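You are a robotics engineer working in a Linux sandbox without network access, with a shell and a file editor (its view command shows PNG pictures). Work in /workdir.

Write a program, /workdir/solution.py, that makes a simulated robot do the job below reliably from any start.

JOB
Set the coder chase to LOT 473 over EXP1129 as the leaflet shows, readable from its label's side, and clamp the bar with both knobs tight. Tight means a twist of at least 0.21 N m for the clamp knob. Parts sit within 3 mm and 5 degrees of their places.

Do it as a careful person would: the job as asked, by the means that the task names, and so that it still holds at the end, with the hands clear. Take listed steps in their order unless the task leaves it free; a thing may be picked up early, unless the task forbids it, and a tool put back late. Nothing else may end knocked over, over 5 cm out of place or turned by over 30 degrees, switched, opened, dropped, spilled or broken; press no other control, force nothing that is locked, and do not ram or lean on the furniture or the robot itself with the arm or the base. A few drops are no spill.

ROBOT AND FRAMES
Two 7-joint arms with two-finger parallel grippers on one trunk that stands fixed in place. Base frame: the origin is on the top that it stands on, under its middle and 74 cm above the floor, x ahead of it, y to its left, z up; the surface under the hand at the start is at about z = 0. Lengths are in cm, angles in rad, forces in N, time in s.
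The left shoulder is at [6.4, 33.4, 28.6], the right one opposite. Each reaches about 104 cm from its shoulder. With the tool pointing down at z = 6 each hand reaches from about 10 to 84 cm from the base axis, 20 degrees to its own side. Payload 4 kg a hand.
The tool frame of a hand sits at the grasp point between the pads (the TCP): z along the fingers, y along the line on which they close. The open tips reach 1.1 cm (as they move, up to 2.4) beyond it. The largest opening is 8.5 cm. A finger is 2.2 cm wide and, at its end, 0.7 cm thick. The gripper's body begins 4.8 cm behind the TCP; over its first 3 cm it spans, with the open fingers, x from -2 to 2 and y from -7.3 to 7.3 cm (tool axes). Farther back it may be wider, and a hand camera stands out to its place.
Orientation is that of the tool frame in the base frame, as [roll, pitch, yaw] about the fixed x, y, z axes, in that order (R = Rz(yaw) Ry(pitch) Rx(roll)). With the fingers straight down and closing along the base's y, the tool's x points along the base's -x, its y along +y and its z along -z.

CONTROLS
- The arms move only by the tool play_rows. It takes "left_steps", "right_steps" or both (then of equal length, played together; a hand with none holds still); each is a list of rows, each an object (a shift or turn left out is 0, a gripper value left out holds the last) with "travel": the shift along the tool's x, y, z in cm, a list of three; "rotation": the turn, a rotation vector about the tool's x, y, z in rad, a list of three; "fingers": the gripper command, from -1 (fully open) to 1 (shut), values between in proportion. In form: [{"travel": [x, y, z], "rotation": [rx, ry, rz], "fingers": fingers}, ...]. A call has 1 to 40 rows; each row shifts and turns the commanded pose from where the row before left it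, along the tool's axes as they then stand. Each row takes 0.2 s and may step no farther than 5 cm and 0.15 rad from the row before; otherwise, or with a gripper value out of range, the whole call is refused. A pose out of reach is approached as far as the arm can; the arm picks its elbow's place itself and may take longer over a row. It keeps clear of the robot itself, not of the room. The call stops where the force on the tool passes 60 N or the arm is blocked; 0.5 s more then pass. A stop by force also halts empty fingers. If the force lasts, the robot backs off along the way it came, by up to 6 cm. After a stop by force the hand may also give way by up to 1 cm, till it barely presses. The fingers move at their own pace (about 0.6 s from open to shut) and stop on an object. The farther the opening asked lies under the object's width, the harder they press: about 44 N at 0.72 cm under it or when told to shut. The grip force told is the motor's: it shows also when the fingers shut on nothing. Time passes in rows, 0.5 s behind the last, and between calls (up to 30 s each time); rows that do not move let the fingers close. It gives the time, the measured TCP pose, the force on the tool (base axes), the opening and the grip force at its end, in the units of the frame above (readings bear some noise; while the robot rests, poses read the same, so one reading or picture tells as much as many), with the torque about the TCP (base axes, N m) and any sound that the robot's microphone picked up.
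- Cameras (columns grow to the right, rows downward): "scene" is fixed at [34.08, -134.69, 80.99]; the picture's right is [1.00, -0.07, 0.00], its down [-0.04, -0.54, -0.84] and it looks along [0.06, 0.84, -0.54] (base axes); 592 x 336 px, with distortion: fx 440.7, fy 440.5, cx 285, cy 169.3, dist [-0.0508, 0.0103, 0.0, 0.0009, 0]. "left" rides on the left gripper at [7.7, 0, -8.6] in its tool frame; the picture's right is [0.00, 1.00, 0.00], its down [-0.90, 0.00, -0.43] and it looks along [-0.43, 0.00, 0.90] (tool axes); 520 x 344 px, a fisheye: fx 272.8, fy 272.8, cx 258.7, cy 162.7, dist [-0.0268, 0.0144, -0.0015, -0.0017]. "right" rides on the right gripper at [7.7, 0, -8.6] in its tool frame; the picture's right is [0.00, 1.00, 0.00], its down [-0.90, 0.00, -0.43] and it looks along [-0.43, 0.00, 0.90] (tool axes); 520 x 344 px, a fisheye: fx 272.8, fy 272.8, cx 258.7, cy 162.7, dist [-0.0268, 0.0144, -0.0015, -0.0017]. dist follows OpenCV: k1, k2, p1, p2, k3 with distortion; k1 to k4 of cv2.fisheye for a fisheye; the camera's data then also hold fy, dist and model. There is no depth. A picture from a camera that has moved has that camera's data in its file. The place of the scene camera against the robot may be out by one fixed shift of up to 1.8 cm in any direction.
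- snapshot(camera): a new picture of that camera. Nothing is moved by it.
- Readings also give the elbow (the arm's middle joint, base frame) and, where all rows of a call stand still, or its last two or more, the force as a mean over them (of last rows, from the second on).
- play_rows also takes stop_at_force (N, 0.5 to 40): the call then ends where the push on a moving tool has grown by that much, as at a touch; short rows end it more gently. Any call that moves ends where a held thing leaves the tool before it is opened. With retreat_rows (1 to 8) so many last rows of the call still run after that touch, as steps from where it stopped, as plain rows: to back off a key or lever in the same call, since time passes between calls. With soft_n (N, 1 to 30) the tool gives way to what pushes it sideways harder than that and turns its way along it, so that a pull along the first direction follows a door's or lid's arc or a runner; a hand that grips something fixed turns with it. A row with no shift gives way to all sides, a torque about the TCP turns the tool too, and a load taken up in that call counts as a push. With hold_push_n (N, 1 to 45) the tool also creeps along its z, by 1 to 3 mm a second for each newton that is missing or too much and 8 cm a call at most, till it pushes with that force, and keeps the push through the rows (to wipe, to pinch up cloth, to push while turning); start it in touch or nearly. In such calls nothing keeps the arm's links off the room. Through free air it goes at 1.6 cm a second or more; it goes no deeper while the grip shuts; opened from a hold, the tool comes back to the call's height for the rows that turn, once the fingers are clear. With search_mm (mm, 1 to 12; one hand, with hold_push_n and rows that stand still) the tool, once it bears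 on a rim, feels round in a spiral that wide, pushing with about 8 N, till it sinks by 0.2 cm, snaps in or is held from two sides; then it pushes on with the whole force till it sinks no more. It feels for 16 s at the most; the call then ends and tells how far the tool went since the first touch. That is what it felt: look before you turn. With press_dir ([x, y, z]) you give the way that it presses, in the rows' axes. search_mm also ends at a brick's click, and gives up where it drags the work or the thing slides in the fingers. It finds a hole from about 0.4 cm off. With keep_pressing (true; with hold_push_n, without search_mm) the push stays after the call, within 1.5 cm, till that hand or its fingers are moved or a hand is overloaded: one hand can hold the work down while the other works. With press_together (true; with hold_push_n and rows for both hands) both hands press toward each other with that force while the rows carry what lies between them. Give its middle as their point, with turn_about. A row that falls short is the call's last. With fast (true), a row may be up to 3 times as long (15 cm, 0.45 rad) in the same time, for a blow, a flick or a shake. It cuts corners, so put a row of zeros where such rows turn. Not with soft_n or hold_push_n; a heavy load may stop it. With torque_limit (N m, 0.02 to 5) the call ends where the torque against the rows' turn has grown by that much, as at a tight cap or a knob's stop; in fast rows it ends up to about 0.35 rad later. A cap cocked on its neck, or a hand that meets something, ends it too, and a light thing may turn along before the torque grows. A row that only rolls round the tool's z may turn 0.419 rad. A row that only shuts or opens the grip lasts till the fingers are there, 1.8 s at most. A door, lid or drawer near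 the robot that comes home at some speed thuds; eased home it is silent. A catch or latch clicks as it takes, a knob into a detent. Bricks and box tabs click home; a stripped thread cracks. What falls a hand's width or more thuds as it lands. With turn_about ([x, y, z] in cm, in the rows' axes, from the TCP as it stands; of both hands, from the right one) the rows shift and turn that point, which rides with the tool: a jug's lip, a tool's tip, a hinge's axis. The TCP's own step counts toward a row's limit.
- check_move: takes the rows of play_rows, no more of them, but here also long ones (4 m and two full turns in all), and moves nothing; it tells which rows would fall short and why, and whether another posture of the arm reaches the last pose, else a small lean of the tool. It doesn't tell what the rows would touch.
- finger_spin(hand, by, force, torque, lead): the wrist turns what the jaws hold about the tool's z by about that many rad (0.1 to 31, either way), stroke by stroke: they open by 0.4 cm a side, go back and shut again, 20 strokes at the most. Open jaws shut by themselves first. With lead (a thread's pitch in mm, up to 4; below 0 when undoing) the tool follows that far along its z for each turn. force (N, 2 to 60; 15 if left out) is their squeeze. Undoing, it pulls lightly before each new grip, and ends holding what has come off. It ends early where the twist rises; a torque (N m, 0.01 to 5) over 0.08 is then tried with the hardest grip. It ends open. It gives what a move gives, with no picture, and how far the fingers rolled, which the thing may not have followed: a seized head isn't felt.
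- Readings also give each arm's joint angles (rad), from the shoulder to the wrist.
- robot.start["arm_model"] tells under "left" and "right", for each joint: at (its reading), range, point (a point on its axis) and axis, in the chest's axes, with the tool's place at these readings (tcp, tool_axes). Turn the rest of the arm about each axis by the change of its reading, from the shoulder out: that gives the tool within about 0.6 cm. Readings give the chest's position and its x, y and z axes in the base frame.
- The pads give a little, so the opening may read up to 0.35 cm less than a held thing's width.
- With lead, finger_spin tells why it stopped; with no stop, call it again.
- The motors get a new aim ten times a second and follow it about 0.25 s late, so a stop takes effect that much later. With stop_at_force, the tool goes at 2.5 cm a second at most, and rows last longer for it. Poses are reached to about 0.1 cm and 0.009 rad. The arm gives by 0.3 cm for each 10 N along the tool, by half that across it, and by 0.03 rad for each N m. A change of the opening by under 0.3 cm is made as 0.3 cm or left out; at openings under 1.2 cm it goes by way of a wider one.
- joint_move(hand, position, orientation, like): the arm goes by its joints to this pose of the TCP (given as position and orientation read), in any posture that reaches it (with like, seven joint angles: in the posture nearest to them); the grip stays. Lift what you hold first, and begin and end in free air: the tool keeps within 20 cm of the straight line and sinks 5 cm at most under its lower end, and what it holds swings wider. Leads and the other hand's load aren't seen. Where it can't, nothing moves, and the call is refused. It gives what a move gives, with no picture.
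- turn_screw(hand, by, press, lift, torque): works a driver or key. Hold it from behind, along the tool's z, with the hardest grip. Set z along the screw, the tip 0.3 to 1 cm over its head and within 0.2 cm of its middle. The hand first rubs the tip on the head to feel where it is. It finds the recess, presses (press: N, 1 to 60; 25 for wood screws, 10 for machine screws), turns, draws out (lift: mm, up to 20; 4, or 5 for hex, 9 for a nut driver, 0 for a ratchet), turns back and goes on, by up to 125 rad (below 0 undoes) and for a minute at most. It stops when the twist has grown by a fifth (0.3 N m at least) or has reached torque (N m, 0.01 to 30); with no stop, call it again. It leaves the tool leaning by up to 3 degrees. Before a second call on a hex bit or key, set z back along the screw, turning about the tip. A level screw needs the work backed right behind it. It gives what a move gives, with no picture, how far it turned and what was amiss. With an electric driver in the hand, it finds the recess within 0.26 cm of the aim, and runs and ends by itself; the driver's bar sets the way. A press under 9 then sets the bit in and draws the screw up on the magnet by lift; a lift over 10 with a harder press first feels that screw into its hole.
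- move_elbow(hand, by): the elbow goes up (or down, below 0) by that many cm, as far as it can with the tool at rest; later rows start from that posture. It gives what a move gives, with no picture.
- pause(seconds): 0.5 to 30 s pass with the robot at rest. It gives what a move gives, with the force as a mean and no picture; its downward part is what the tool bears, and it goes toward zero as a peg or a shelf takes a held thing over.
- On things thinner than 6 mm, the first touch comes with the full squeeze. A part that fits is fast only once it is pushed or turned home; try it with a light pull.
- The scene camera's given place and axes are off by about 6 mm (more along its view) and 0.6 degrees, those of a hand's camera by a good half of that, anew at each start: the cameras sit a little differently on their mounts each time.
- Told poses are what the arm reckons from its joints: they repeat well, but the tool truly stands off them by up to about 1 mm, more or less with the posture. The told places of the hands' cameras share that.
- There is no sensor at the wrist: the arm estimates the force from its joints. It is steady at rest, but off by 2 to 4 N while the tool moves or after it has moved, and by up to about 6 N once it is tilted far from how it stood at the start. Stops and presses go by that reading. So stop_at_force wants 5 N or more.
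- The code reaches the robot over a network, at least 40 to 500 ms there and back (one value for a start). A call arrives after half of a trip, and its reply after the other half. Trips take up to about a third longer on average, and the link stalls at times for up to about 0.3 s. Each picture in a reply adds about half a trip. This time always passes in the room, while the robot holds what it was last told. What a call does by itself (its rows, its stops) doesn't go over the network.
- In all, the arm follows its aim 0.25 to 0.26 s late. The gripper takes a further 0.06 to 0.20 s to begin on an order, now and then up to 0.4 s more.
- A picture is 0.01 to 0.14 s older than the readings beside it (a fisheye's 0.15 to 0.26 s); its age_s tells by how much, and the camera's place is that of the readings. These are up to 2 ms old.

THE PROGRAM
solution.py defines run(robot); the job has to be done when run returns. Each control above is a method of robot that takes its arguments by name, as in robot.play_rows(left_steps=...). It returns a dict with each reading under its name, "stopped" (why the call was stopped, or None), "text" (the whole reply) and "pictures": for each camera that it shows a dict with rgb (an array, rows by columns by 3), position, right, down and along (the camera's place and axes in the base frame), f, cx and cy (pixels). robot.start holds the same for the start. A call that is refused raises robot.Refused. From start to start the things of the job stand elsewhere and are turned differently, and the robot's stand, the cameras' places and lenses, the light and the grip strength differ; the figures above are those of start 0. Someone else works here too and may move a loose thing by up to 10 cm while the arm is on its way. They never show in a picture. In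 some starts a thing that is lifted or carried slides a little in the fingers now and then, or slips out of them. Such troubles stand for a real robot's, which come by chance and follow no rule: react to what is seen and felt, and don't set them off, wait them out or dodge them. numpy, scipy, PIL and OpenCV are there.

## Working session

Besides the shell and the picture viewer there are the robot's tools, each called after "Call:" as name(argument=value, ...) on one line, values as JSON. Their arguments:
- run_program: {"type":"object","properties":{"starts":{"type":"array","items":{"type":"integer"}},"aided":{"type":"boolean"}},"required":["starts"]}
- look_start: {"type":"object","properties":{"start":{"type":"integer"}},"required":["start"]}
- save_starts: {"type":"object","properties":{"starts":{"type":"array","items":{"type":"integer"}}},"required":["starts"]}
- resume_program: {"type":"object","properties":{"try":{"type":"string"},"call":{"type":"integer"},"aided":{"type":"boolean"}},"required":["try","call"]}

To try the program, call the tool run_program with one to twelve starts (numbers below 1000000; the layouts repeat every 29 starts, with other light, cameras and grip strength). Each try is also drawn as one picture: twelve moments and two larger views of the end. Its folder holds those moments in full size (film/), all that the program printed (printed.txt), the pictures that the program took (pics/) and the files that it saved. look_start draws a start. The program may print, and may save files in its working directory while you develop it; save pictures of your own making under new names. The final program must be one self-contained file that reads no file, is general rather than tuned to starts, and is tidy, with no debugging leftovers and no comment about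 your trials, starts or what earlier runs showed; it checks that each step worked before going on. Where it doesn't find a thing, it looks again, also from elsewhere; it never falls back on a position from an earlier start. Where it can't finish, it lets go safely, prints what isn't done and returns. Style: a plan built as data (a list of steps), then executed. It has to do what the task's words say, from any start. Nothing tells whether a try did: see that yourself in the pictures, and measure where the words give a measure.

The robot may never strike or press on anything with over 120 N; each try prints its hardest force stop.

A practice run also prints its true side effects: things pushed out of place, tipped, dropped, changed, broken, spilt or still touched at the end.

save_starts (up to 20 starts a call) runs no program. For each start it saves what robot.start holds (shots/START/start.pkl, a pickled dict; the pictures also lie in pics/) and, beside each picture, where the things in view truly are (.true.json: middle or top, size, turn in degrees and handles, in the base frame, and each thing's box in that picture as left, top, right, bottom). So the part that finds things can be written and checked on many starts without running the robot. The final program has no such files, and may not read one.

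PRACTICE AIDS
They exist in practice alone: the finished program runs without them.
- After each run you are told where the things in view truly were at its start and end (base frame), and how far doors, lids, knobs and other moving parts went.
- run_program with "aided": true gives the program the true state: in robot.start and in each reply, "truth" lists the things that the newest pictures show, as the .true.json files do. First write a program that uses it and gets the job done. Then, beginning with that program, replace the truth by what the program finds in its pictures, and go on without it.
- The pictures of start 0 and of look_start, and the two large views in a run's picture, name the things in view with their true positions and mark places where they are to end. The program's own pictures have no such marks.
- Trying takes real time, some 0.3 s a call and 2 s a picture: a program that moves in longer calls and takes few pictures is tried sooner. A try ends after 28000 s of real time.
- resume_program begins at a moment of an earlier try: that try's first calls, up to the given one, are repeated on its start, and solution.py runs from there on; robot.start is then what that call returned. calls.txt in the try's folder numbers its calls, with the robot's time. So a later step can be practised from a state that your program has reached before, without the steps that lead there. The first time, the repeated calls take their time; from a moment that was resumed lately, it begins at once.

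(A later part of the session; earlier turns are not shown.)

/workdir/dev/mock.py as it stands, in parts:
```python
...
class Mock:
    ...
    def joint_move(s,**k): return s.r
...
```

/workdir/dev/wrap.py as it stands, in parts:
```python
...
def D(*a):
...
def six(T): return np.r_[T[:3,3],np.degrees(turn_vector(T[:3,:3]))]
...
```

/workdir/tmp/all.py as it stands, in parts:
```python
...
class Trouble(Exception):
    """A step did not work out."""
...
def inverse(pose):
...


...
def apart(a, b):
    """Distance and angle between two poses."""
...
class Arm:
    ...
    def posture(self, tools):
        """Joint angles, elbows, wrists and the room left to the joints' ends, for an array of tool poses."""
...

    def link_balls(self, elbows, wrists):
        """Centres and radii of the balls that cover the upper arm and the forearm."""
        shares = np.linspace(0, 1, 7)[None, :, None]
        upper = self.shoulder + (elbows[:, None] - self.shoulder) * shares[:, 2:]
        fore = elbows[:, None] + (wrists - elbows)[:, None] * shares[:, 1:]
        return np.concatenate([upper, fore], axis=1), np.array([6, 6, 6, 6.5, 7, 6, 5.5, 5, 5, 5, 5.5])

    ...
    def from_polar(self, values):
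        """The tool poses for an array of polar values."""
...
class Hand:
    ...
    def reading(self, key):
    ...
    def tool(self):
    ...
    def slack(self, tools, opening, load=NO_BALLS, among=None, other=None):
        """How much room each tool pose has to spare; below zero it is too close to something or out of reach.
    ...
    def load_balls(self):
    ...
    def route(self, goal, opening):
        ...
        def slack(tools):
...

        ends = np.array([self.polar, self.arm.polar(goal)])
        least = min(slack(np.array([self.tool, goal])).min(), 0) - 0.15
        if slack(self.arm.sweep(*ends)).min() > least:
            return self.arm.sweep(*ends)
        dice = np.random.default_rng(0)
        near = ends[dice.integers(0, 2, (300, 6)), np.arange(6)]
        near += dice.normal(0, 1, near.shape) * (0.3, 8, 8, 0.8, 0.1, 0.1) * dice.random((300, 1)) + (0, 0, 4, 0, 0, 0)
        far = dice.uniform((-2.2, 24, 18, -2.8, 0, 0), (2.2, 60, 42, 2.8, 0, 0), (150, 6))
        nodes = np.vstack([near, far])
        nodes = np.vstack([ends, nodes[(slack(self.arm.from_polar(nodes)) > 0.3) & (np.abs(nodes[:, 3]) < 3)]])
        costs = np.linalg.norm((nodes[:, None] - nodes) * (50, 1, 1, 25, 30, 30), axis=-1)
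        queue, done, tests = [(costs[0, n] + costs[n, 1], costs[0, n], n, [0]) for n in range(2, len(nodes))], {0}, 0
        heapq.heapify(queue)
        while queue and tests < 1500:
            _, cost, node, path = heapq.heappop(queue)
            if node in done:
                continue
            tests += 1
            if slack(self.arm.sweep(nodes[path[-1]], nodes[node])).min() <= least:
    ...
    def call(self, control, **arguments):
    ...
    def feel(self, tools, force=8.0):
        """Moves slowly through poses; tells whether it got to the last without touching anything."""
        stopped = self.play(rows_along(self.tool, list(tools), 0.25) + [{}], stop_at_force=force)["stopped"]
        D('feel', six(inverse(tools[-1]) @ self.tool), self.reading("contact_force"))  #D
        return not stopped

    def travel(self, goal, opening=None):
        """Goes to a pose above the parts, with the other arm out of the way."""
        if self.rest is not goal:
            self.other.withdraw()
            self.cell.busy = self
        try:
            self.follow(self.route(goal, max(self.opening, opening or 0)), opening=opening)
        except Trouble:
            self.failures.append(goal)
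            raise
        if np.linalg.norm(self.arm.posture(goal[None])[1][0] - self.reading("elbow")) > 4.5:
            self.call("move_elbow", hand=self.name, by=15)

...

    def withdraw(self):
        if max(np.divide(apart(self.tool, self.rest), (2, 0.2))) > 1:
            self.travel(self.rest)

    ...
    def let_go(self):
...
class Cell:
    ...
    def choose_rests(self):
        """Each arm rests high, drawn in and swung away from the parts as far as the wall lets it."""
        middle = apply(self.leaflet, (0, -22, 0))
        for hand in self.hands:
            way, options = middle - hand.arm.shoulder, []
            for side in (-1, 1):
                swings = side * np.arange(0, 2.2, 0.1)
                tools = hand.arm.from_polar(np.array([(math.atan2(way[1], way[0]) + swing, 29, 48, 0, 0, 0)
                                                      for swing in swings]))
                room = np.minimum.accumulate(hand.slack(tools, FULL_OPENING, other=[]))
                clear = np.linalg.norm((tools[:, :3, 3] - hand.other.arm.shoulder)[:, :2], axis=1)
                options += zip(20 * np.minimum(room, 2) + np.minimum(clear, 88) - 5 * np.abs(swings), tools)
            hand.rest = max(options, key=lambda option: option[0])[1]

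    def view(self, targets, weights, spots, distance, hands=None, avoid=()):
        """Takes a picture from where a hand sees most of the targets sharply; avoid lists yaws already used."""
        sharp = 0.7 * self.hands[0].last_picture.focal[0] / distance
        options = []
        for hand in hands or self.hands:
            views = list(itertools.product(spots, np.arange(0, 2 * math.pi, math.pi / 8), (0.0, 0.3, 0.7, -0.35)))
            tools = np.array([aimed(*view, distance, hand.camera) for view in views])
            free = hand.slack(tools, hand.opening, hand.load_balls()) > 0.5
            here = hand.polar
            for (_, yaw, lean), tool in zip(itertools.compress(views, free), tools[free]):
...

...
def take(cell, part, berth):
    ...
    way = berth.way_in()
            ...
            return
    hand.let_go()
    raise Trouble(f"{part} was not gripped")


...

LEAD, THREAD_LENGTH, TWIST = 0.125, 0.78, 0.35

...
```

```bash
cd /workdir && cat > dev/ed.py <<'E'
def sub(f,a,b):
    import glob
    f=glob.glob(f'/workdir/dev/{f}_*.py')[0];s=open(f).read();assert s.count(a)==1,(f,a,s.count(a));open(f,'w').write(s.replace(a,b))
def cut(f,a,b,new):
    import glob
    f=glob.glob(f'/workdir/dev/{f}_*.py')[0];s=open(f).read();i=s.index(a);j=s.index(b,i) if b else len(s);open(f,'w').write(s[:i]+new+s[j:])
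E
python3 - <<'E'
exec(open('/workdir/dev/ed.py').read())
sub('p2','''    def link_balls(self''','''    def slant(self, tools):
        """How far the upper arm leans out.  While it stands upright, a swing round the shoulder winds the arm up."""
        return self.posture(tools)[0][:, 1] * self.signs[1]

    def link_balls(self''')
sub('p6','''        nodes = np.vstack([ends, nodes[(slack(self.arm.from_polar(nodes)) > 0.3) & (np.abs(nodes[:, 3]) < 3)]])
''','''        tools = self.arm.from_polar(nodes)
        nodes = np.vstack([ends, nodes[(slack(tools) > 0.3) & (np.abs(nodes[:, 3]) < 3) & (self.arm.slant(tools) > 0.1)]])
''')
sub('p6','''        far = dice.uniform((-2.2, 24, 18, -2.8, 0, 0), (2.2, 60, 42, 2.8, 0, 0), (150, 6))''','''        far = dice.uniform((-2.2, 30, 16, -2.8, 0, 0), (2.2, 60, 42, 2.8, 0, 0), (150, 6))''')
sub('p6','''        D('feel', six(inverse(tools[-1]) @ self.tool), self.reading("contact_force"))  #D
        return not stopped
''','''        D('feel', six(inverse(tools[-1]) @ self.tool), self.reading("contact_force"))  #D
        return not stopped and apart(self.tool, tools[-1])[0] < 0.45
''')
cut('p6','        if np.linalg.norm(self.arm.posture(goal[None])[1][0]','    def withdraw','''        self.straighten()

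    def straighten(self):
        """Takes up the plain posture with the elbow on top; the tool has to be high in free air."""
        (plain,), (elbow,), _, _ = self.arm.posture(self.tool[None])
        D('posture', self.name, self.reading("joint angles")[:3], plain[:3], np.linalg.norm(elbow - self.reading("elbow")))  #D
        if np.linalg.norm(elbow - self.reading("elbow")) > 5:
            self.call("move_elbow", hand=self.name, by=15)
        if np.abs(plain - self.reading("joint angles"))[:3].max() > 0.7:
            with contextlib.suppress(self.robot.Refused):
                self.cell.readings = self.robot.joint_move(
                    hand=self.name, position=self.reading("position").tolist(),
                    orientation=self.reading("orientation").tolist(), like=plain.tolist())

''')
sub('p7','math.atan2(way[1], way[0]) + swing, 29, 48, 0, 0, 0)','math.atan2(way[1], way[0]) + swing, 39, 35, 0, 0, 0)')
sub('p7','''            free = hand.slack(tools, hand.opening, hand.load_balls()) > 0.5
''','''            free = (hand.slack(tools, hand.opening, hand.load_balls()) > 0.5) & (hand.arm.slant(tools) > 0.08)
''')
sub('p9','''    hand.let_go()
    raise Trouble(f"{part} was not gripped")''','''    else:
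        hand.failures.append(way[0])
    hand.let_go()
    raise Trouble(f"{part} was not gripped")''')
sub('p9','0.125, 0.78, 0.35','0.125, 0.78, 0.4')
E
grep -n "straighten" dev/p*.py; (python3 tmp/m.py all $(seq 0 2 28) > tmp/o1 2>&1 &  python3 tmp/m.py all $(seq 1 2 28) > tmp/o2 2>&1; wait); sort -n tmp/o1 tmp/o2 | sed -E 's/ [A-Z0-9]:[lr]L0\b( |$)/ /g; s/ [A-Z0-9]:[lr]L0 / /g; s/ [A-Z0-9]:[lr]L0 / /g'
```

```text
dev/p6_hand.py:198:        self.straighten()
dev/p6_hand.py:200:    def straighten(self):
dev/p7_cell.py:42:            hand.straighten()
0 7:lL0>rL9 3:rs0>rL0 bar:rL0(21) knob:rL0(74) turn:rL0(52,0.0) knob:rL0(54) turn:rL0(38,0.0) 33s rows 191s
posture left [-0.031, 0.226, 0.0] [-0.031, 0.226, 0.0] 0.0
posture left [-0.049, 0.2, 0.0] [-0.049, 0.2, 0.0] 0.0
posture left [-0.049, 0.228, 0.0] [-0.049, 0.228, 0.0] 0.0
posture left [-0.05, 0.701, 0.0] [-0.05, 0.701, 0.0] 0.0
posture left [-0.067, 0.207, 0.0] [-0.067, 0.207, 0.0] 0.0
posture left [-0.079, 0.185, 0.0] [-0.079, 0.185, 0.0] 0.0
posture left [-0.085, 0.257, 0.0] [-0.085, 0.257, 0.0] 0.0
posture left [-0.101, 0.268, 0.0] [-0.101, 0.268, 0.0] 0.0
posture left [-0.115, 0.85, 0.0] [-0.115, 0.85, 0.0] 0.0
posture left [-0.118, 0.811, 0.0] [-0.118, 0.811, 0.0] 0.0
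posture left [-0.138, 0.215, 0.0] [-0.138, 0.215, 0.0] 0.0
posture left [-0.139, 0.215, 0.0] [-0.139, 0.215, 0.0] 0.0
posture left [-0.14, 1.051, 0.0] [-0.14, 1.051, 0.0] 0.0
posture left [-0.142, 0.26, 0.0] [-0.142, 0.26, 0.0] 0.0
posture left [-0.168, 0.192, 0.0] [-0.168, 0.192, 0.0] 0.0
posture left [-0.249, 0.319, 0.0] [-0.249, 0.319, 0.0] 0.0
posture left [-0.272, 0.753, 0.0] [-0.272, 0.753, 0.0] 0.0
posture left [-0.282, 0.149, 0.0] [-0.282, 0.149, 0.0] 0.0
posture left [-0.295, 0.153, 0.0] [-0.295, 0.153, 0.0] 0.0
posture left [-0.324, 0.178, 0.0] [-0.324, 0.178, 0.0] 0.0
posture left [-0.356, 0.196, 0.0] [-0.356, 0.196, 0.0] 0.0
posture left [-0.356, 0.196, 0.0] [-0.356, 0.196, 0.0] 0.0
posture left [-0.356, 0.196, 0.0] [-0.356, 0.196, 0.0] 0.0
posture left [-0.356, 0.196, 0.0] [-0.356, 0.196, 0.0] 0.0
posture left [-0.361, 0.196, 0.0] [-0.361, 0.196, 0.0] 0.0
posture left [-0.361, 0.196, 0.0] [-0.361, 0.196, 0.0] 0.0
posture left [-0.361, 0.196, 0.0] [-0.361, 0.196, 0.0] 0.0
posture left [-0.361, 0.196, 0.0] [-0.361, 0.196, 0.0] 0.0
posture left [-0.361, 0.196, 0.0] [-0.361, 0.196, 0.0] 0.0
posture left [-0.361, 0.196, 0.0] [-0.361, 0.196, 0.0] 0.0
posture left [-0.363, 0.227, 0.0] [-0.363, 0.227, 0.0] 0.0
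posture left [-0.368, 0.214, 0.0] [-0.368, 0.214, 0.0] 0.0
posture left [-0.395, 0.638, 0.0] [-0.395, 0.638, 0.0] 0.0
posture left [-0.399, 0.196, 0.0] [-0.399, 0.196, 0.0] 0.0
posture left [-0.399, 0.196, 0.0] [-0.399, 0.196, 0.0] 0.0
posture left [-0.399, 0.196, 0.0] [-0.399, 0.196, 0.0] 0.0
posture left [-0.399, 0.196, 0.0] [-0.399, 0.196, 0.0] 0.0
posture left [-0.399, 0.196, 0.0] [-0.399, 0.196, 0.0] 0.0
posture left [-0.399, 0.196, 0.0] [-0.399, 0.196, 0.0] 0.0
posture left [-0.4, 0.177, 0.0] [-0.4, 0.177, 0.0] 0.0
posture left [-0.405, 0.301, 0.0] [-0.405, 0.301, 0.0] 0.0
posture left [-0.41, 0.196, 0.0] [-0.41, 0.196, 0.0] 0.0
posture left [-0.41, 0.196, 0.0] [-0.41, 0.196, 0.0] 0.0
posture left [-0.41, 0.196, 0.0] [-0.41, 0.196, 0.0] 0.0
posture left [-0.41, 0.196, 0.0] [-0.41, 0.196, 0.0] 0.0
posture left [-0.41, 0.196, 0.0] [-0.41, 0.196, 0.0] 0.0
posture left [-0.41, 0.205, 0.0] [-0.41, 0.205, 0.0] 0.0
posture left [-0.432, 0.196, 0.0] [-0.432, 0.196, 0.0] 0.0
posture left [-0.432, 0.196, 0.0] [-0.432, 0.196, 0.0] 0.0
posture left [-0.432, 0.196, 0.0] [-0.432, 0.196, 0.0] 0.0
posture left [-0.436, 0.738, 0.0] [-0.436, 0.738, 0.0] 0.0
posture left [-0.436, 0.738, 0.0] [-0.436, 0.738, 0.0] 0.0
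posture left [-0.444, 0.196, 0.0] [-0.444, 0.196, 0.0] 0.0
posture left [-0.446, 0.196, 0.0] [-0.446, 0.196, 0.0] 0.0
posture left [-0.446, 0.196, 0.0] [-0.446, 0.196, 0.0] 0.0
posture left [-0.446, 0.196, 0.0] [-0.446, 0.196, 0.0] 0.0
posture left [-0.452, 0.196, 0.0] [-0.452, 0.196, 0.0] 0.0
posture left [-0.452, 0.196, 0.0] [-0.452, 0.196, 0.0] 0.0
posture left [-0.452, 0.196, 0.0] [-0.452, 0.196, 0.0] 0.0
posture left [-0.452, 0.196, 0.0] [-0.452, 0.196, 0.0] 0.0
posture left [-0.48, 0.274, 0.0] [-0.48, 0.274, 0.0] 0.0
posture left [-0.484, 0.762, 0.0] [-0.484, 0.762, 0.0] 0.0
posture left [-0.506, 0.325, 0.0] [-0.506, 0.325, 0.0] 0.0
posture left [-0.506, 0.69, 0.0] [-0.506, 0.69, 0.0] 0.0
posture left [-0.508, 0.2, 0.0] [-0.508, 0.2, 0.0] 0.0
posture left [-0.567, 0.152, 0.0] [-0.567, 0.152, 0.0] 0.0
posture left [-0.6, 0.23, 0.0] [-0.6, 0.23, 0.0] 0.0
posture left [-0.602, 0.166, 0.0] [-0.602, 0.166, 0.0] 0.0
posture left [-0.603, 0.682, 0.0] [-0.603, 0.682, 0.0] 0.0
posture left [-0.626, 0.313, 0.0] [-0.626, 0.313, 0.0] 0.0
posture left [-0.665, 0.58, 0.0] [-0.665, 0.58, 0.0] 0.0
posture left [-0.72, 0.446, 0.0] [-0.72, 0.446, 0.0] 0.0
posture left [-0.749, 0.19, 0.0] [-0.749, 0.19, 0.0] 0.0
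posture left [-0.758, 0.305, 0.0] [-0.758, 0.305, 0.0] 0.0
posture left [-0.765, 0.54, 0.0] [-0.765, 0.54, 0.0] 0.0
posture left [-0.878, 0.376, 0.0] [-0.878, 0.376, 0.0] 0.0
posture left [-0.934, 0.214, 0.0] [-0.934, 0.214, 0.0] 0.0
posture left [-1.298, 0.409, 0.0] [-1.298, 0.409, 0.0] 0.0
posture left [0.002, 0.707, 0.0] [0.002, 0.707, 0.0] 0.0
posture left [0.005, 0.576, 0.0] [0.005, 0.576, 0.0] 0.0
posture left [0.011, 0.169, 0.0] [0.011, 0.169, 0.0] 0.0
posture left [0.045, 0.173, 0.0] [0.045, 0.173, 0.0] 0.0
posture left [0.05, 0.453, 0.0] [0.05, 0.453, 0.0] 0.0
posture left [0.055, 0.629, 0.0] [0.055, 0.629, 0.0] 0.0
posture left [0.076, 0.297, 0.0] [0.076, 0.297, 0.0] 0.0
posture left [0.083, 0.298, 0.0] [0.083, 0.298, 0.0] 0.0
posture left [0.096, 0.17, 0.0] [0.096, 0.17, 0.0] 0.0
posture left [0.136, 0.243, 0.0] [0.136, 0.243, 0.0] 0.0
posture left [0.17, 0.145, 0.0] [0.17, 0.145, 0.0] 0.0
posture left [0.18, 0.353, 0.0] [0.18, 0.353, 0.0] 0.0
posture left [0.198, 0.247, 0.0] [0.198, 0.247, 0.0] 0.0
posture left [0.206, 0.475, 0.0] [0.206, 0.475, 0.0] 0.0
posture left [0.234, 0.486, 0.0] [0.234, 0.486, 0.0] 0.0
posture left [0.264, 0.224, 0.0] [0.264, 0.224, 0.0] 0.0
posture left [0.271, 0.231, 0.0] [0.271, 0.231, 0.0] 0.0
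posture left [0.331, 0.468, 0.0] [0.331, 0.468, 0.0] 0.0
posture left [0.343, 0.213, 0.0] [0.343, 0.213, 0.0] 0.0
posture left [0.343, 0.227, 0.0] [0.343, 0.227, 0.0] 0.0
posture left [0.347, 0.177, 0.0] [0.347, 0.177, 0.0] 0.0
posture left [0.411, 0.396, 0.0] [0.411, 0.396, 0.0] 0.0
posture left [0.421, 0.197, 0.0] [0.421, 0.197, 0.0] 0.0
posture left [0.43, 0.16, 0.0] [0.43, 0.16, 0.0] 0.0
posture left [0.496, 0.171, 0.0] [0.496, 0.171, 0.0] 0.0
posture left [0.508, 0.196, 0.0] [0.508, 0.196, 0.0] 0.0
posture left [0.508, 0.196, 0.0] [0.508, 0.196, 0.0] 0.0
posture left [0.508, 0.196, 0.0] [0.508, 0.196, 0.0] 0.0
posture left [0.509, 0.196, 0.0] [0.509, 0.196, 0.0] 0.0
posture left [0.509, 0.196, 0.0] [0.509, 0.196, 0.0] 0.0
posture left [0.509, 0.196, 0.0] [0.509, 0.196, 0.0] 0.0
posture left [0.515, 0.036, 0.0] [0.515, 0.036, 0.0] 0.0
posture left [0.518, 0.147, 0.0] [0.518, 0.147, 0.0] 0.0
posture left [0.518, 0.196, 0.0] [0.518, 0.196, 0.0] 0.0
posture left [0.518, 0.196, 0.0] [0.518, 0.196, 0.0] 0.0
posture left [0.518, 0.196, 0.0] [0.518, 0.196, 0.0] 0.0
posture left [0.518, 0.196, 0.0] [0.518, 0.196, 0.0] 0.0
posture left [0.518, 0.196, 0.0] [0.518, 0.196, 0.0] 0.0
posture left [0.52, 0.196, 0.0] [0.52, 0.196, 0.0] 0.0
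posture left [0.52, 0.196, 0.0] [0.52, 0.196, 0.0] 0.0
posture left [0.52, 0.196, 0.0] [0.52, 0.196, 0.0] 0.0
posture left [0.52, 0.196, 0.0] [0.52, 0.196, 0.0] 0.0
posture left [0.52, 0.196, 0.0] [0.52, 0.196, 0.0] 0.0
posture left [0.52, 0.196, 0.0] [0.52, 0.196, 0.0] 0.0
posture left [0.52, 0.196, 0.0] [0.52, 0.196, 0.0] 0.0
posture left [0.524, 0.196, 0.0] [0.524, 0.196, 0.0] 0.0
posture left [0.524, 0.196, 0.0] [0.524, 0.196, 0.0] 0.0
posture left [0.524, 0.196, 0.0] [0.524, 0.196, 0.0] 0.0
posture left [0.524, 0.196, 0.0] [0.524, 0.196, 0.0] 0.0
posture left [0.524, 0.196, 0.0] [0.524, 0.196, 0.0] 0.0
posture left [0.524, 0.196, 0.0] [0.524, 0.196, 0.0] 0.0
posture left [0.524, 0.196, 0.0] [0.524, 0.196, 0.0] 0.0
posture left [0.53, 0.214, 0.0] [0.53, 0.214, 0.0] 0.0
posture left [0.547, 0.196, 0.0] [0.547, 0.196, 0.0] 0.0
posture left [0.547, 0.196, 0.0] [0.547, 0.196, 0.0] 0.0
posture left [0.547, 0.196, 0.0] [0.547, 0.196, 0.0] 0.0
posture left [0.547, 0.196, 0.0] [0.547, 0.196, 0.0] 0.0
posture left [0.573, 0.196, 0.0] [0.573, 0.196, 0.0] 0.0
posture left [0.573, 0.196, 0.0] [0.573, 0.196, 0.0] 0.0
posture left [0.573, 0.196, 0.0] [0.573, 0.196, 0.0] 0.0
posture left [0.573, 0.196, 0.0] [0.573, 0.196, 0.0] 0.0
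posture left [0.573, 0.196, 0.0] [0.573, 0.196, 0.0] 0.0
posture left [0.578, 0.196, 0.0] [0.578, 0.196, 0.0] 0.0
posture left [0.578, 0.196, 0.0] [0.578, 0.196, 0.0] 0.0
posture left [0.578, 0.196, 0.0] [0.578, 0.196, 0.0] 0.0
posture left [0.578, 0.196, 0.0] [0.578, 0.196, 0.0] 0.0
posture left [0.578, 0.196, 0.0] [0.578, 0.196, 0.0] 0.0
posture left [0.578, 0.196, 0.0] [0.578, 0.196, 0.0] 0.0
posture left [0.578, 0.196, 0.0] [0.578, 0.196, 0.0] 0.0
posture left [0.579, 0.196, 0.0] [0.579, 0.196, 0.0] 0.0
posture left [0.579, 0.196, 0.0] [0.579, 0.196, 0.0] 0.0
posture left [0.579, 0.196, 0.0] [0.579, 0.196, 0.0] 0.0
posture left [0.579, 0.196, 0.0] [0.579, 0.196, 0.0] 0.0
posture left [0.579, 0.196, 0.0] [0.579, 0.196, 0.0] 0.0
posture left [0.579, 0.196, 0.0] [0.579, 0.196, 0.0] 0.0
posture left [0.587, 0.196, 0.0] [0.587, 0.196, 0.0] 0.0
posture left [0.587, 0.196, 0.0] [0.587, 0.196, 0.0] 0.0
posture left [0.587, 0.196, 0.0] [0.587, 0.196, 0.0] 0.0
posture left [0.587, 0.196, 0.0] [0.587, 0.196, 0.0] 0.0
posture left [0.587, 0.196, 0.0] [0.587, 0.196, 0.0] 0.0
posture left [0.587, 0.196, 0.0] [0.587, 0.196, 0.0] 0.0
posture left [0.589, 0.196, 0.0] [0.589, 0.196, 0.0] 0.0
posture left [0.589, 0.196, 0.0] [0.589, 0.196, 0.0] 0.0
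posture left [0.589, 0.196, 0.0] [0.589, 0.196, 0.0] 0.0
posture left [0.589, 0.196, 0.0] [0.589, 0.196, 0.0] 0.0
posture left [0.59, 0.196, 0.0] [0.59, 0.196, 0.0] 0.0
posture left [0.59, 0.196, 0.0] [0.59, 0.196, 0.0] 0.0
posture left [0.59, 0.196, 0.0] [0.59, 0.196, 0.0] 0.0
posture left [0.6, 0.196, 0.0] [0.6, 0.196, 0.0] 0.0
posture left [0.6, 0.196, 0.0] [0.6, 0.196, 0.0] 0.0
posture left [0.6, 0.196, 0.0] [0.6, 0.196, 0.0] 0.0
posture left [0.601, 0.196, 0.0] [0.601, 0.196, 0.0] 0.0
posture left [0.601, 0.196, 0.0] [0.601, 0.196, 0.0] 0.0
posture left [0.605, 0.196, 0.0] [0.605, 0.196, 0.0] 0.0
posture left [0.605, 0.196, 0.0] [0.605, 0.196, 0.0] 0.0
posture left [0.605, 0.196, 0.0] [0.605, 0.196, 0.0] 0.0
posture left [0.605, 0.196, 0.0] [0.605, 0.196, 0.0] 0.0
posture left [0.605, 0.196, 0.0] [0.605, 0.196, 0.0] 0.0
posture left [0.605, 0.196, 0.0] [0.605, 0.196, 0.0] 0.0
posture left [0.605, 0.196, 0.0] [0.605, 0.196, 0.0] 0.0
posture left [0.605, 0.196, 0.0] [0.605, 0.196, 0.0] 0.0
posture left [0.605, 0.196, 0.0] [0.605, 0.196, 0.0] 0.0
posture left [0.605, 0.196, 0.0] [0.605, 0.196, 0.0] 0.0
posture left [0.606, 0.196, 0.0] [0.606, 0.196, 0.0] 0.0
posture left [0.606, 0.196, 0.0] [0.606, 0.196, 0.0] 0.0
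posture left [0.606, 0.196, 0.0] [0.606, 0.196, 0.0] 0.0
posture left [0.606, 0.196, 0.0] [0.606, 0.196, 0.0] 0.0
posture left [0.622, 0.196, 0.0] [0.622, 0.196, 0.0] 0.0
posture left [0.622, 0.196, 0.0] [0.622, 0.196, 0.0] 0.0
posture left [0.622, 0.196, 0.0] [0.622, 0.196, 0.0] 0.0
posture left [0.622, 0.196, 0.0] [0.622, 0.196, 0.0] 0.0
posture left [0.622, 0.196, 0.0] [0.622, 0.196, 0.0] 0.0
posture left [0.622, 0.196, 0.0] [0.622, 0.196, 0.0] 0.0
posture left [0.622, 0.196, 0.0] [0.622, 0.196, 0.0] 0.0
posture left [0.624, 0.196, 0.0] [0.624, 0.196, 0.0] 0.0
posture left [0.624, 0.196, 0.0] [0.624, 0.196, 0.0] 0.0
posture left [0.624, 0.196, 0.0] [0.624, 0.196, 0.0] 0.0
posture left [0.624, 0.196, 0.0] [0.624, 0.196, 0.0] 0.0
posture left [0.624, 0.196, 0.0] [0.624, 0.196, 0.0] 0.0
posture left [0.624, 0.196, 0.0] [0.624, 0.196, 0.0] 0.0
posture left [0.661, 0.488, 0.0] [0.661, 0.488, 0.0] 0.0
posture left [0.673, 0.152, 0.0] [0.673, 0.152, 0.0] 0.0
posture left [0.712, 0.43, 0.0] [0.712, 0.43, 0.0] 0.0
posture left [0.72, 0.356, 0.0] [0.72, 0.356, 0.0] 0.0
posture left [0.732, 1.1, 0.0] [0.732, 1.1, 0.0] 0.0
posture left [0.744, 0.382, 0.0] [0.744, 0.382, 0.0] 0.0
posture left [0.757, 0.317, 0.0] [0.757, 0.317, 0.0] 0.0
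posture left [0.758, 0.393, 0.0] [0.758, 0.393, 0.0] 0.0
posture left [0.758, 0.409, 0.0] [0.758, 0.409, 0.0] 0.0
posture left [0.769, 0.492, 0.0] [0.769, 0.492, 0.0] 0.0
posture left [0.775, 0.385, 0.0] [0.775, 0.385, 0.0] 0.0
posture left [0.775, 0.48, 0.0] [0.775, 0.48, 0.0] 0.0
posture left [0.786, 0.514, 0.0] [0.786, 0.514, 0.0] 0.0
posture left [0.79, 0.196, 0.0] [0.79, 0.196, 0.0] 0.0
posture left [0.79, 0.196, 0.0] [0.79, 0.196, 0.0] 0.0
posture left [0.79, 0.196, 0.0] [0.79, 0.196, 0.0] 0.0
posture left [0.79, 0.196, 0.0] [0.79, 0.196, 0.0] 0.0
posture left [0.79, 0.196, 0.0] [0.79, 0.196, 0.0] 0.0
posture left [0.801, 0.62, 0.0] [0.801, 0.62, 0.0] 0.0
posture left [0.809, 0.459, 0.0] [0.809, 0.459, 0.0] 0.0
posture left [0.818, 0.401, 0.0] [0.818, 0.401, 0.0] 0.0
posture left [0.825, 0.362, 0.0] [0.825, 0.362, 0.0] 0.0
posture left [0.83, 0.598, 0.0] [0.83, 0.598, 0.0] 0.0
posture left [0.832, 0.528, 0.0] [0.832, 0.528, 0.0] 0.0
posture left [0.832, 0.985, 0.0] [0.832, 0.985, 0.0] 0.0
posture left [0.835, 0.307, 0.0] [0.835, 0.307, 0.0] 0.0
posture left [0.838, 1.059, 0.0] [0.838, 1.059, 0.0] 0.0
posture left [0.84, 0.458, 0.0] [0.84, 0.458, 0.0] 0.0
posture left [0.851, 0.422, 0.0] [0.851, 0.422, 0.0] 0.0
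posture left [0.854, 0.697, 0.0] [0.854, 0.697, 0.0] 0.0
posture left [0.856, 0.617, 0.0] [0.856, 0.617, 0.0] 0.0
posture left [0.871, 0.633, 0.0] [0.871, 0.633, 0.0] 0.0
posture left [0.881, 0.558, 0.0] [0.881, 0.558, 0.0] 0.0
posture left [0.882, 0.611, 0.0] [0.882, 0.611, 0.0] 0.0
posture left [0.883, 0.388, 0.0] [0.883, 0.388, 0.0] 0.0
posture left [0.884, 0.705, 0.0] [0.884, 0.705, 0.0] 0.0
posture left [0.886, 0.358, 0.0] [0.886, 0.358, 0.0] 0.0
posture left [0.887, 0.222, 0.0] [0.887, 0.222, 0.0] 0.0
posture left [0.894, 1.127, 0.0] [0.894, 1.127, 0.0] 0.0
posture left [0.895, 0.382, 0.0] [0.895, 0.382, 0.0] 0.0
posture left [0.897, 0.554, 0.0] [0.897, 0.554, 0.0] 0.0
posture left [0.897, 0.767, 0.0] [0.897, 0.767, 0.0] 0.0
posture left [0.898, 0.932, 0.0] [0.898, 0.932, 0.0] 0.0
posture left [0.9, 0.754, 0.0] [0.9, 0.754, 0.0] 0.0
posture left [0.907, 1.234, 0.0] [0.907, 1.234, 0.0] 0.0
posture left [0.918, 1.08, 0.0] [0.918, 1.08, 0.0] 0.0
posture left [0.931, 0.444, 0.0] [0.931, 0.444, 0.0] 0.0
posture left [0.935, 0.338, 0.0] [0.935, 0.338, 0.0] 0.0
posture left [0.935, 0.514, 0.0] [0.935, 0.514, 0.0] 0.0
posture left [0.94, 0.293, 0.0] [0.94, 0.293, 0.0] 0.0
posture left [0.941, 0.389, 0.0] [0.941, 0.389, 0.0] 0.0
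posture left [0.942, 0.438, 0.0] [0.942, 0.438, 0.0] 0.0
posture left [0.943, 0.773, 0.0] [0.943, 0.773, 0.0] 0.0
posture left [0.949, 1.01, 0.0] [0.949, 1.01, 0.0] 0.0
posture left [0.954, 0.283, 0.0] [0.954, 0.283, 0.0] 0.0
posture left [0.959, 0.629, 0.0] [0.959, 0.629, 0.0] 0.0
posture left [0.959, 1.184, 0.0] [0.959, 1.184, 0.0] 0.0
posture left [0.966, 0.387, 0.0] [0.966, 0.387, 0.0] 0.0
posture left [0.966, 1.088, 0.0] [0.966, 1.088, 0.0] 0.0
posture left [0.967, 0.475, 0.0] [0.967, 0.475, 0.0] 0.0
posture left [0.969, 0.273, 0.0] [0.969, 0.273, 0.0] 0.0
< truncated lines 264-1092 >
..., -0.0] 0.0
posture right [0.807, 0.196, -0.0] [0.807, 0.196, -0.0] 0.0
posture right [0.807, 0.196, -0.0] [0.807, 0.196, -0.0] 0.0
posture right [0.824, 0.489, -0.0] [0.824, 0.489, -0.0] 0.0
posture right [0.824, 0.489, -0.0] [0.824, 0.489, -0.0] 0.0
posture right [0.828, 0.745, -0.0] [0.828, 0.745, -0.0] 0.0
posture right [0.839, 0.465, -0.0] [0.839, 0.465, -0.0] 0.0
posture right [0.858, 0.479, -0.0] [0.858, 0.479, -0.0] 0.0
posture right [0.862, 0.438, -0.0] [0.862, 0.438, -0.0] 0.0
posture right [0.869, 0.451, -0.0] [0.869, 0.451, -0.0] 0.0
posture right [0.899, 0.335, -0.0] [0.899, 0.335, -0.0] 0.0
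posture right [0.899, 0.415, -0.0] [0.899, 0.415, -0.0] 0.0
posture right [0.901, 1.071, -0.0] [0.901, 1.071, -0.0] 0.0
posture right [0.909, 0.367, -0.0] [0.909, 0.367, -0.0] 0.0
posture right [0.912, 0.567, -0.0] [0.912, 0.567, -0.0] 0.0
posture right [0.916, 0.42, -0.0] [0.916, 0.42, -0.0] 0.0
posture right [0.927, 0.423, -0.0] [0.927, 0.423, -0.0] 0.0
posture right [0.927, 0.433, -0.0] [0.927, 0.433, -0.0] 0.0
posture right [0.93, 1.168, -0.0] [0.93, 1.168, -0.0] 0.0
posture right [0.933, 0.968, -0.0] [0.933, 0.968, -0.0] 0.0
posture right [0.933, 1.24, -0.0] [0.933, 1.24, -0.0] 0.0
posture right [0.946, 1.107, -0.0] [0.946, 1.107, -0.0] 0.0
posture right [0.954, 0.388, -0.0] [0.954, 0.388, -0.0] 0.0
posture right [0.962, 0.395, -0.0] [0.962, 0.395, -0.0] 0.0
posture right [0.962, 0.497, -0.0] [0.962, 0.497, -0.0] 0.0
posture right [0.965, 0.452, -0.0] [0.965, 0.452, -0.0] 0.0
posture right [0.965, 0.452, -0.0] [0.965, 0.452, -0.0] 0.0
posture right [0.974, 0.42, -0.0] [0.974, 0.42, -0.0] 0.0
posture right [0.982, 1.151, -0.0] [0.982, 1.151, -0.0] 0.0
posture right [0.985, 0.452, -0.0] [0.985, 0.452, -0.0] 0.0
posture right [0.992, 0.426, -0.0] [0.992, 0.426, -0.0] 0.0
posture right [0.994, 0.387, -0.0] [0.994, 0.387, -0.0] 0.0
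posture right [0.997, 0.322, -0.0] [0.997, 0.322, -0.0] 0.0
posture right [1.001, 0.453, -0.0] [1.001, 0.453, -0.0] 0.0
posture right [1.005, 0.606, -0.0] [1.005, 0.606, -0.0] 0.0
posture right [1.006, 0.572, -0.0] [1.006, 0.572, -0.0] 0.0
posture right [1.007, 0.299, -0.0] [1.007, 0.299, -0.0] 0.0
posture right [1.009, 0.348, -0.0] [1.009, 0.348, -0.0] 0.0
posture right [1.011, 0.486, -0.0] [1.011, 0.486, -0.0] 0.0
posture right [1.019, 0.987, -0.0] [1.019, 0.987, -0.0] 0.0
posture right [1.02, 0.914, -0.0] [1.02, 0.914, -0.0] 0.0
posture right [1.022, 0.494, -0.0] [1.022, 0.494, -0.0] 0.0
posture right [1.023, 0.635, -0.0] [1.023, 0.635, -0.0] 0.0
posture right [1.023, 0.672, -0.0] [1.023, 0.672, -0.0] 0.0
posture right [1.027, 0.141, -0.0] [1.027, 0.141, -0.0] 0.0
posture right [1.027, 0.421, -0.0] [1.027, 0.421, -0.0] 0.0
posture right [1.035, 0.972, -0.0] [1.035, 0.972, -0.0] 0.0
posture right [1.041, 0.333, -0.0] [1.041, 0.333, -0.0] 0.0
posture right [1.045, 0.919, -0.0] [1.045, 0.919, -0.0] 0.0
posture right [1.049, 0.376, -0.0] [1.049, 0.376, -0.0] 0.0
posture right [1.051, 0.831, -0.0] [1.051, 0.831, -0.0] 0.0
posture right [1.052, 0.624, -0.0] [1.052, 0.624, -0.0] 0.0
posture right [1.055, 0.19, -0.0] [1.055, 0.19, -0.0] 0.0
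posture right [1.059, 0.687, -0.0] [1.059, 0.687, -0.0] 0.0
posture right [1.064, 0.376, -0.0] [1.064, 0.376, -0.0] 0.0
posture right [1.08, 0.784, -0.0] [1.08, 0.784, -0.0] 0.0
posture right [1.081, 0.796, -0.0] [1.081, 0.796, -0.0] 0.0
posture right [1.081, 0.926, -0.0] [1.081, 0.926, -0.0] 0.0
posture right [1.083, 0.883, -0.0] [1.083, 0.883, -0.0] 0.0
posture right [1.09, 0.436, -0.0] [1.09, 0.436, -0.0] 0.0
posture right [1.091, 0.412, -0.0] [1.091, 0.412, -0.0] 0.0
posture right [1.107, 0.395, -0.0] [1.107, 0.395, -0.0] 0.0
posture right [1.112, 1.102, -0.0] [1.112, 1.102, -0.0] 0.0
posture right [1.113, 0.412, -0.0] [1.113, 0.412, -0.0] 0.0
posture right [1.113, 0.871, -0.0] [1.113, 0.871, -0.0] 0.0
posture right [1.116, 0.244, -0.0] [1.116, 0.244, -0.0] 0.0
posture right [1.117, 0.523, -0.0] [1.117, 0.523, -0.0] 0.0
posture right [1.118, 1.051, -0.0] [1.118, 1.051, -0.0] 0.0
posture right [1.12, 0.441, -0.0] [1.12, 0.441, -0.0] 0.0
posture right [1.122, 1.022, -0.0] [1.122, 1.022, -0.0] 0.0
posture right [1.124, 0.441, -0.0] [1.124, 0.441, -0.0] 0.0
posture right [1.125, 1.194, -0.0] [1.125, 1.194, -0.0] 0.0
posture right [1.129, 0.48, -0.0] [1.129, 0.48, -0.0] 0.0
posture right [1.134, 0.619, -0.0] [1.134, 0.619, -0.0] 0.0
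posture right [1.138, 0.484, -0.0] [1.138, 0.484, -0.0] 0.0
posture right [1.146, 0.785, -0.0] [1.146, 0.785, -0.0] 0.0
posture right [1.146, 0.851, -0.0] [1.146, 0.851, -0.0] 0.0
posture right [1.147, 1.009, -0.0] [1.147, 1.009, -0.0] 0.0
posture right [1.149, 1.126, -0.0] [1.149, 1.126, -0.0] 0.0
posture right [1.152, 0.897, -0.0] [1.152, 0.897, -0.0] 0.0
posture right [1.154, 0.903, -0.0] [1.154, 0.903, -0.0] 0.0
posture right [1.154, 0.903, -0.0] [1.154, 0.903, -0.0] 0.0
posture right [1.155, 0.295, -0.0] [1.155, 0.295, -0.0] 0.0
posture right [1.157, 0.256, -0.0] [1.157, 0.256, -0.0] 0.0
posture right [1.159, 0.522, -0.0] [1.159, 0.522, -0.0] 0.0
posture right [1.16, 0.477, -0.0] [1.16, 0.477, -0.0] 0.0
posture right [1.164, 0.46, -0.0] [1.164, 0.46, -0.0] 0.0
posture right [1.164, 0.46, -0.0] [1.164, 0.46, -0.0] 0.0
posture right [1.167, 0.511, -0.0] [1.167, 0.511, -0.0] 0.0
posture right [1.173, 0.396, -0.0] [1.173, 0.396, -0.0] 0.0
posture right [1.174, 0.498, -0.0] [1.174, 0.498, -0.0] 0.0
posture right [1.176, 1.108, -0.0] [1.176, 1.108, -0.0] 0.0
posture right [1.181, 0.427, -0.0] [1.181, 0.427, -0.0] 0.0
posture right [1.182, 0.393, -0.0] [1.182, 0.393, -0.0] 0.0
posture right [1.183, 0.41, -0.0] [1.183, 0.41, -0.0] 0.0
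posture right [1.183, 1.188, -0.0] [1.183, 1.188, -0.0] 0.0
posture right [1.184, 0.294, -0.0] [1.184, 0.294, -0.0] 0.0
posture right [1.188, 0.455, -0.0] [1.188, 0.455, -0.0] 0.0
posture right [1.191, 0.907, -0.0] [1.191, 0.907, -0.0] 0.0
posture right [1.193, 0.593, -0.0] [1.193, 0.593, -0.0] 0.0
posture right [1.197, 1.098, -0.0] [1.197, 1.098, -0.0] 0.0
posture right [1.198, 0.338, -0.0] [1.198, 0.338, -0.0] 0.0
posture right [1.201, 0.248, -0.0] [1.201, 0.248, -0.0] 0.0
posture right [1.207, 0.92, -0.0] [1.207, 0.92, -0.0] 0.0
posture right [1.208, 0.331, -0.0] [1.208, 0.331, -0.0] 0.0
posture right [1.209, 0.522, -0.0] [1.209, 0.522, -0.0] 0.0
posture right [1.211, 1.02, -0.0] [1.211, 1.02, -0.0] 0.0
posture right [1.213, 0.215, -0.0] [1.213, 0.215, -0.0] 0.0
posture right [1.217, 1.202, -0.0] [1.217, 1.202, -0.0] 0.0
posture right [1.219, 0.281, -0.0] [1.219, 0.281, -0.0] 0.0
posture right [1.219, 1.082, -0.0] [1.219, 1.082, -0.0] 0.0
posture right [1.22, 0.943, -0.0] [1.22, 0.943, -0.0] 0.0
posture right [1.221, 1.151, -0.0] [1.221, 1.151, -0.0] 0.0
posture right [1.226, 0.956, -0.0] [1.226, 0.956, -0.0] 0.0
posture right [1.227, 0.407, -0.0] [1.227, 0.407, -0.0] 0.0
posture right [1.227, 1.092, -0.0] [1.227, 1.092, -0.0] 0.0
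posture right [1.229, 0.369, -0.0] [1.229, 0.369, -0.0] 0.0
posture right [1.233, 1.169, -0.0] [1.233, 1.169, -0.0] 0.0
posture right [1.234, 0.887, -0.0] [1.234, 0.887, -0.0] 0.0
posture right [1.237, 0.322, -0.0] [1.237, 0.322, -0.0] 0.0
posture right [1.237, 0.455, -0.0] [1.237, 0.455, -0.0] 0.0
posture right [1.237, 0.484, -0.0] [1.237, 0.484, -0.0] 0.0
posture right [1.237, 0.499, -0.0] [1.237, 0.499, -0.0] 0.0
posture right [1.237, 0.499, -0.0] [1.237, 0.499, -0.0] 0.0
posture right [1.239, 1.012, -0.0] [1.239, 1.012, -0.0] 0.0
posture right [1.244, 0.385, -0.0] [1.244, 0.385, -0.0] 0.0
posture right [1.245, 0.445, -0.0] [1.245, 0.445, -0.0] 0.0
posture right [1.248, 0.512, -0.0] [1.248, 0.512, -0.0] 0.0
posture right [1.248, 0.946, -0.0] [1.248, 0.946, -0.0] 0.0
posture right [1.254, 0.562, -0.0] [1.254, 0.562, -0.0] 0.0
posture right [1.255, 0.31, -0.0] [1.255, 0.31, -0.0] 0.0
posture right [1.259, 0.849, -0.0] [1.259, 0.849, -0.0] 0.0
posture right [1.263, 0.889, -0.0] [1.263, 0.889, -0.0] 0.0
posture right [1.264, 0.891, -0.0] [1.264, 0.891, -0.0] 0.0
posture right [1.264, 1.232, -0.0] [1.264, 1.232, -0.0] 0.0
posture right [1.265, 0.446, -0.0] [1.265, 0.446, -0.0] 0.0
posture right [1.266, 0.734, -0.0] [1.266, 0.734, -0.0] 0.0
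posture right [1.268, 1.15, -0.0] [1.268, 1.15, -0.0] 0.0
posture right [1.273, 0.428, -0.0] [1.273, 0.428, -0.0] 0.0
posture right [1.274, 1.043, -0.0] [1.274, 1.043, -0.0] 0.0
posture right [1.275, 0.488, -0.0] [1.275, 0.488, -0.0] 0.0
posture right [1.278, 0.572, -0.0] [1.278, 0.572, -0.0] 0.0
posture right [1.28, 0.484, -0.0] [1.28, 0.484, -0.0] 0.0
posture right [1.281, 0.841, -0.0] [1.281, 0.841, -0.0] 0.0
posture right [1.282, 1.178, -0.0] [1.282, 1.178, -0.0] 0.0
posture right [1.284, 0.631, -0.0] [1.284, 0.631, -0.0] 0.0
posture right [1.291, 0.662, -0.0] [1.291, 0.662, -0.0] 0.0
posture right [1.297, 0.428, -0.0] [1.297, 0.428, -0.0] 0.0
posture right [1.302, 1.14, -0.0] [1.302, 1.14, -0.0] 0.0
posture right [1.304, 0.917, -0.0] [1.304, 0.917, -0.0] 0.0
posture right [1.31, 0.596, -0.0] [1.31, 0.596, -0.0] 0.0
posture right [1.31, 1.084, -0.0] [1.31, 1.084, -0.0] 0.0
posture right [1.314, 1.167, -0.0] [1.314, 1.167, -0.0] 0.0
posture right [1.317, 1.136, -0.0] [1.317, 1.136, -0.0] 0.0
posture right [1.325, 0.757, -0.0] [1.325, 0.757, -0.0] 0.0
posture right [1.325, 1.124, -0.0] [1.325, 1.124, -0.0] 0.0
posture right [1.326, 0.53, -0.0] [1.326, 0.53, -0.0] 0.0
posture right [1.329, 0.429, -0.0] [1.329, 0.429, -0.0] 0.0
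posture right [1.333, 0.524, -0.0] [1.333, 0.524, -0.0] 0.0
posture right [1.346, 0.384, -0.0] [1.346, 0.384, -0.0] 0.0
posture right [1.346, 0.687, -0.0] [1.346, 0.687, -0.0] 0.0
posture right [1.353, 0.658, -0.0] [1.353, 0.658, -0.0] 0.0
posture right [1.367, 0.39, -0.0] [1.367, 0.39, -0.0] 0.0
posture right [1.373, 0.454, -0.0] [1.373, 0.454, -0.0] 0.0
posture right [1.379, 0.459, -0.0] [1.379, 0.459, -0.0] 0.0
posture right [1.385, 0.507, -0.0] [1.385, 0.507, -0.0] 0.0
posture right [1.387, 0.381, -0.0] [1.387, 0.381, -0.0] 0.0
posture right [1.389, 0.408, -0.0] [1.389, 0.408, -0.0] 0.0
posture right [1.396, 0.617, -0.0] [1.396, 0.617, -0.0] 0.0
posture right [1.433, 0.455, -0.0] [1.433, 0.455, -0.0] 0.0
posture right [1.436, 0.495, -0.0] [1.436, 0.495, -0.0] 0.0
posture right [1.473, 0.606, -0.0] [1.473, 0.606, -0.0] 0.0
posture right [1.493, 0.54, -0.0] [1.493, 0.54, -0.0] 0.0
posture right [1.528, 0.496, -0.0] [1.528, 0.496, -0.0] 0.0
posture right [1.588, 0.606, -0.0] [1.588, 0.606, -0.0] 0.0
posture right [1.588, 0.613, -0.0] [1.588, 0.613, -0.0] 0.0
posture right [1.591, 0.604, -0.0] [1.591, 0.604, -0.0] 0.0
posture right [1.598, 0.553, -0.0] [1.598, 0.553, -0.0] 0.0
posture right [1.604, 0.61, -0.0] [1.604, 0.61, -0.0] 0.0
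posture right [1.634, 0.731, -0.0] [1.634, 0.731, -0.0] 0.0
posture right [1.634, 0.731, -0.0] [1.634, 0.731, -0.0] 0.0
posture right [1.636, 0.645, -0.0] [1.636, 0.645, -0.0] 0.0
posture right [1.648, 0.595, -0.0] [1.648, 0.595, -0.0] 0.0
posture right [1.675, 0.636, -0.0] [1.675, 0.636, -0.0] 0.0
posture right [1.676, 0.638, -0.0] [1.676, 0.638, -0.0] 0.0
posture right [1.681, 0.549, -0.0] [1.681, 0.549, -0.0] 0.0
posture right [1.685, 0.652, -0.0] [1.685, 0.652, -0.0] 0.0
posture right [1.692, 0.678, -0.0] [1.692, 0.678, -0.0] 0.0
posture right [1.695, 0.621, -0.0] [1.695, 0.621, -0.0] 0.0
posture right [1.708, 0.673, -0.0] [1.708, 0.673, -0.0] 0.0
posture right [1.717, 0.766, -0.0] [1.717, 0.766, -0.0] 0.0
posture right [1.718, 0.659, -0.0] [1.718, 0.659, -0.0] 0.0
posture right [1.744, 0.759, -0.0] [1.744, 0.759, -0.0] 0.0
posture right [1.748, 0.742, -0.0] [1.748, 0.742, -0.0] 0.0
1 O:rs18>rL0 T:ls45>lL0 E:ls18 1:lL9 2:rL28>rL0 9:lL18>lL0 bar:lL0(24) knob:lL14(78) turn:lL0(50,0.0) knob:lL14(80) turn:lL0(54,0.0) 41s rows 185s
2 3:lL18>rL0 X:rL18 bar:rL0(16) knob:rL0(78) turn:rL0(58,0.0) knob:rL0(53) turn:rL0(34,0.0) 24s rows 133s
3 T:rL18 4:ls0 2:rL0 bar:rL0(23) knob:rL0(73) turn:rL0(50,0.1) knob:rL0(54) turn:rL0(34,0.0) 22s rows 167s
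4 4:ls18 3:lL0>rL0 9:lL18>rL0 bar:rL0(16) knob:rL0(74) turn:rL0(52,0.0) knob:rL0(47) turn:rL0(34,0.0) 23s rows 202s
5 L:rs18 T:rL9 3:ls37>lL0 E:rL18 X:lL0>lL0 P:rL9 2:rL0>rL0 9:rL9 bar:lL0(13) knob:lL14(9) turn:lL14(5,1.2) knob:rL0(52) turn:rL0(37,0.0) 22s rows 197s
6 4:ls9 3:lL9>rL0 bar:rL0(23) knob:lL0(73) turn:lL0(50,0.0) knob:lL14(54) turn:rL0(34,0.3) 20s rows 152s
7 L:rL9 3:lL32>rL0 bar:rL0(21) knob:rL0(71) turn:rL0(50,0.0) knob:rL0(50) turn:rL0(32,0.0) 21s rows 190s
8 O:rL28>rL0 1:lL0 2:lL0>rL0 bar:rL0(22) knob:lL14(72) turn:lL0(50,0.0) knob:lL14(53) turn:rL0(34,0.3) 23s rows 178s
9 L:ls9 O:rL37>rL0 T:rL45>rL0 1:lL32>lL0 bar:lL0(24) knob:rL0(74) turn:rL0(49,0.0) knob:rL0(84) turn:rL0(62,0.0) 28s rows 204s
10 O:lL9 7:rL0>lL0 3:lL0>lL0 1:lL9 9:lL9 bar:lL0(18) knob:rL0(55) turn:rL0(35,0.0) knob:lL14(23) turn:lL14(11,1.2) 19s rows 188s
11 L:ls18 4:lL9 3:ls0>lL0 bar:rL0(24) knob:rL0(73) turn:rL0(49,0.1) knob:rL0(55) turn:rL0(36,0.0) 28s rows 184s
12 O:rL18 4:rL18 P:rL18 1:rs0>rL0 bar:rL0(24) knob:rL0(76) turn:rL0(51,0.0) knob:rL0(79) turn:rL0(53,0.0) 28s rows 204s
13 L:rs9 3:lL28>lL0 E:ls18^ X:lL28>lL0 P:rL18 1:rL18 2:ls37>lL0 bar:lL0(19) knob:lL37>(53)lL0(53) turn:lL0(32,0.0) knob:lL37>(52)rL0(52) turn:rL0(30,0.0) 69s rows 191s
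14 4:ls9 E:rL9 P:rL0>lL0 1:rL0>lL0 2:lL9^ 9:lL37^ bar:lL0(11) knob:lL0(74) turn:lL0(50,0.0) knob:lL14(21) turn:rL14(4,1.6) 23s rows 189s
15 X:lL0 2:ls37>rL0 bar:rL0(23) knob:lL0(73) turn:lL0(50,0.0) knob:lL14(54) turn:rL0(34,0.3) 24s rows 192s
16 L:rL9>rL0 P:rL0 1:lL0>rL18 2:lL0>rL0 9:rs37>rL0 bar:rL0(20) knob:lL0(54) turn:lL0(36,0.0) knob:lL14(48) turn:rL0(28,0.3) 30s rows 201s
17 O:ls45>lL0 1:rL18 2:lL28>rL0 bar:rL0(16) knob:rL0(75) turn:rL0(53,0.0) knob:rL0(47) turn:rL0(34,0.0) 25s rows 181s
18 L:rL0>rL9 O: !!no free way for the left hand 4:lL9 7:lL9 X:rL9 1:lL18 9:rs37>lL0 bar:rL0(9) knob:rL14(35) turn:rL0(19,0.1) knob:lL0(41) turn:lL0(23,0.0) 31s rows 231s
19 3:rs18>lL0 1:lL18>lL0 bar:rL0(24) knob:rL0(80) turn:rL0(55,0.0) knob:rL0(57) turn:rL0(35,0.0) 25s rows 179s
20 X:lL0 2:lL9>rL0 bar:rL0(23) knob:rL0(72) turn:rL0(50,0.1) knob:rL0(50) turn:rL0(32,0.0) 25s rows 157s
21 L:rL9 E:lL18>lL0 1:ls9>lL0 2:rL28>rL0 bar:rL0(21) knob:lL0(49) turn:lL0(34,0.0) knob:lL0(66) turn:rL0(42,0.3) 30s rows 163s
22 X:ls0>lL0 1:rL9 2:ls37>rL0 bar:rL0(22) knob:lL0(73) turn:lL0(51,0.0) knob:lL14(51) turn:rL0(33,0.3) 26s rows 216s
23 X:rL0 2:ls0>lL0 9:lL0>rL9 bar:rL0(24) knob:lL14(73) turn:lL0(51,0.0) knob:lL14(54) turn:rL0(34,0.3) 27s rows 183s
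24 L:rs9^ O:rs9^ T:rs9^ 4:rs9 3:rs37>rL0 bar:lL0(6) knob:lL0(65) turn:lL0(23,0.0) knob:rL0(56) turn:rL0(36,0.0) 23s rows 183s
25 4:lL9 2:ls0>lL0 bar:rL0(24) knob:lL0(70) turn:lL0(47,0.0) knob:rL0(51) turn:rL0(32,0.0) 24s rows 187s
26 3:lL0>rL0 X:lL9 bar:rL0(23) knob:lL14(72) turn:lL0(52,0.0) knob:lL14(54) turn:rL0(34,0.3) 23s rows 197s
27 X:rL0 1:ls45>lL0 bar:rL0(24) knob:rL0(75) turn:rL0(53,0.0) knob:rL0(55) turn:rL0(36,0.0) 28s rows 183s
28 L:rs37>lL0 1:lL0>rL18 2:lL0>rL18 9:rL9 bar:rL0(19) knob:lL0(52) turn:lL0(29,0.0) knob:rL0(54) turn:rL0(31,0.0) 27s rows 166s
```

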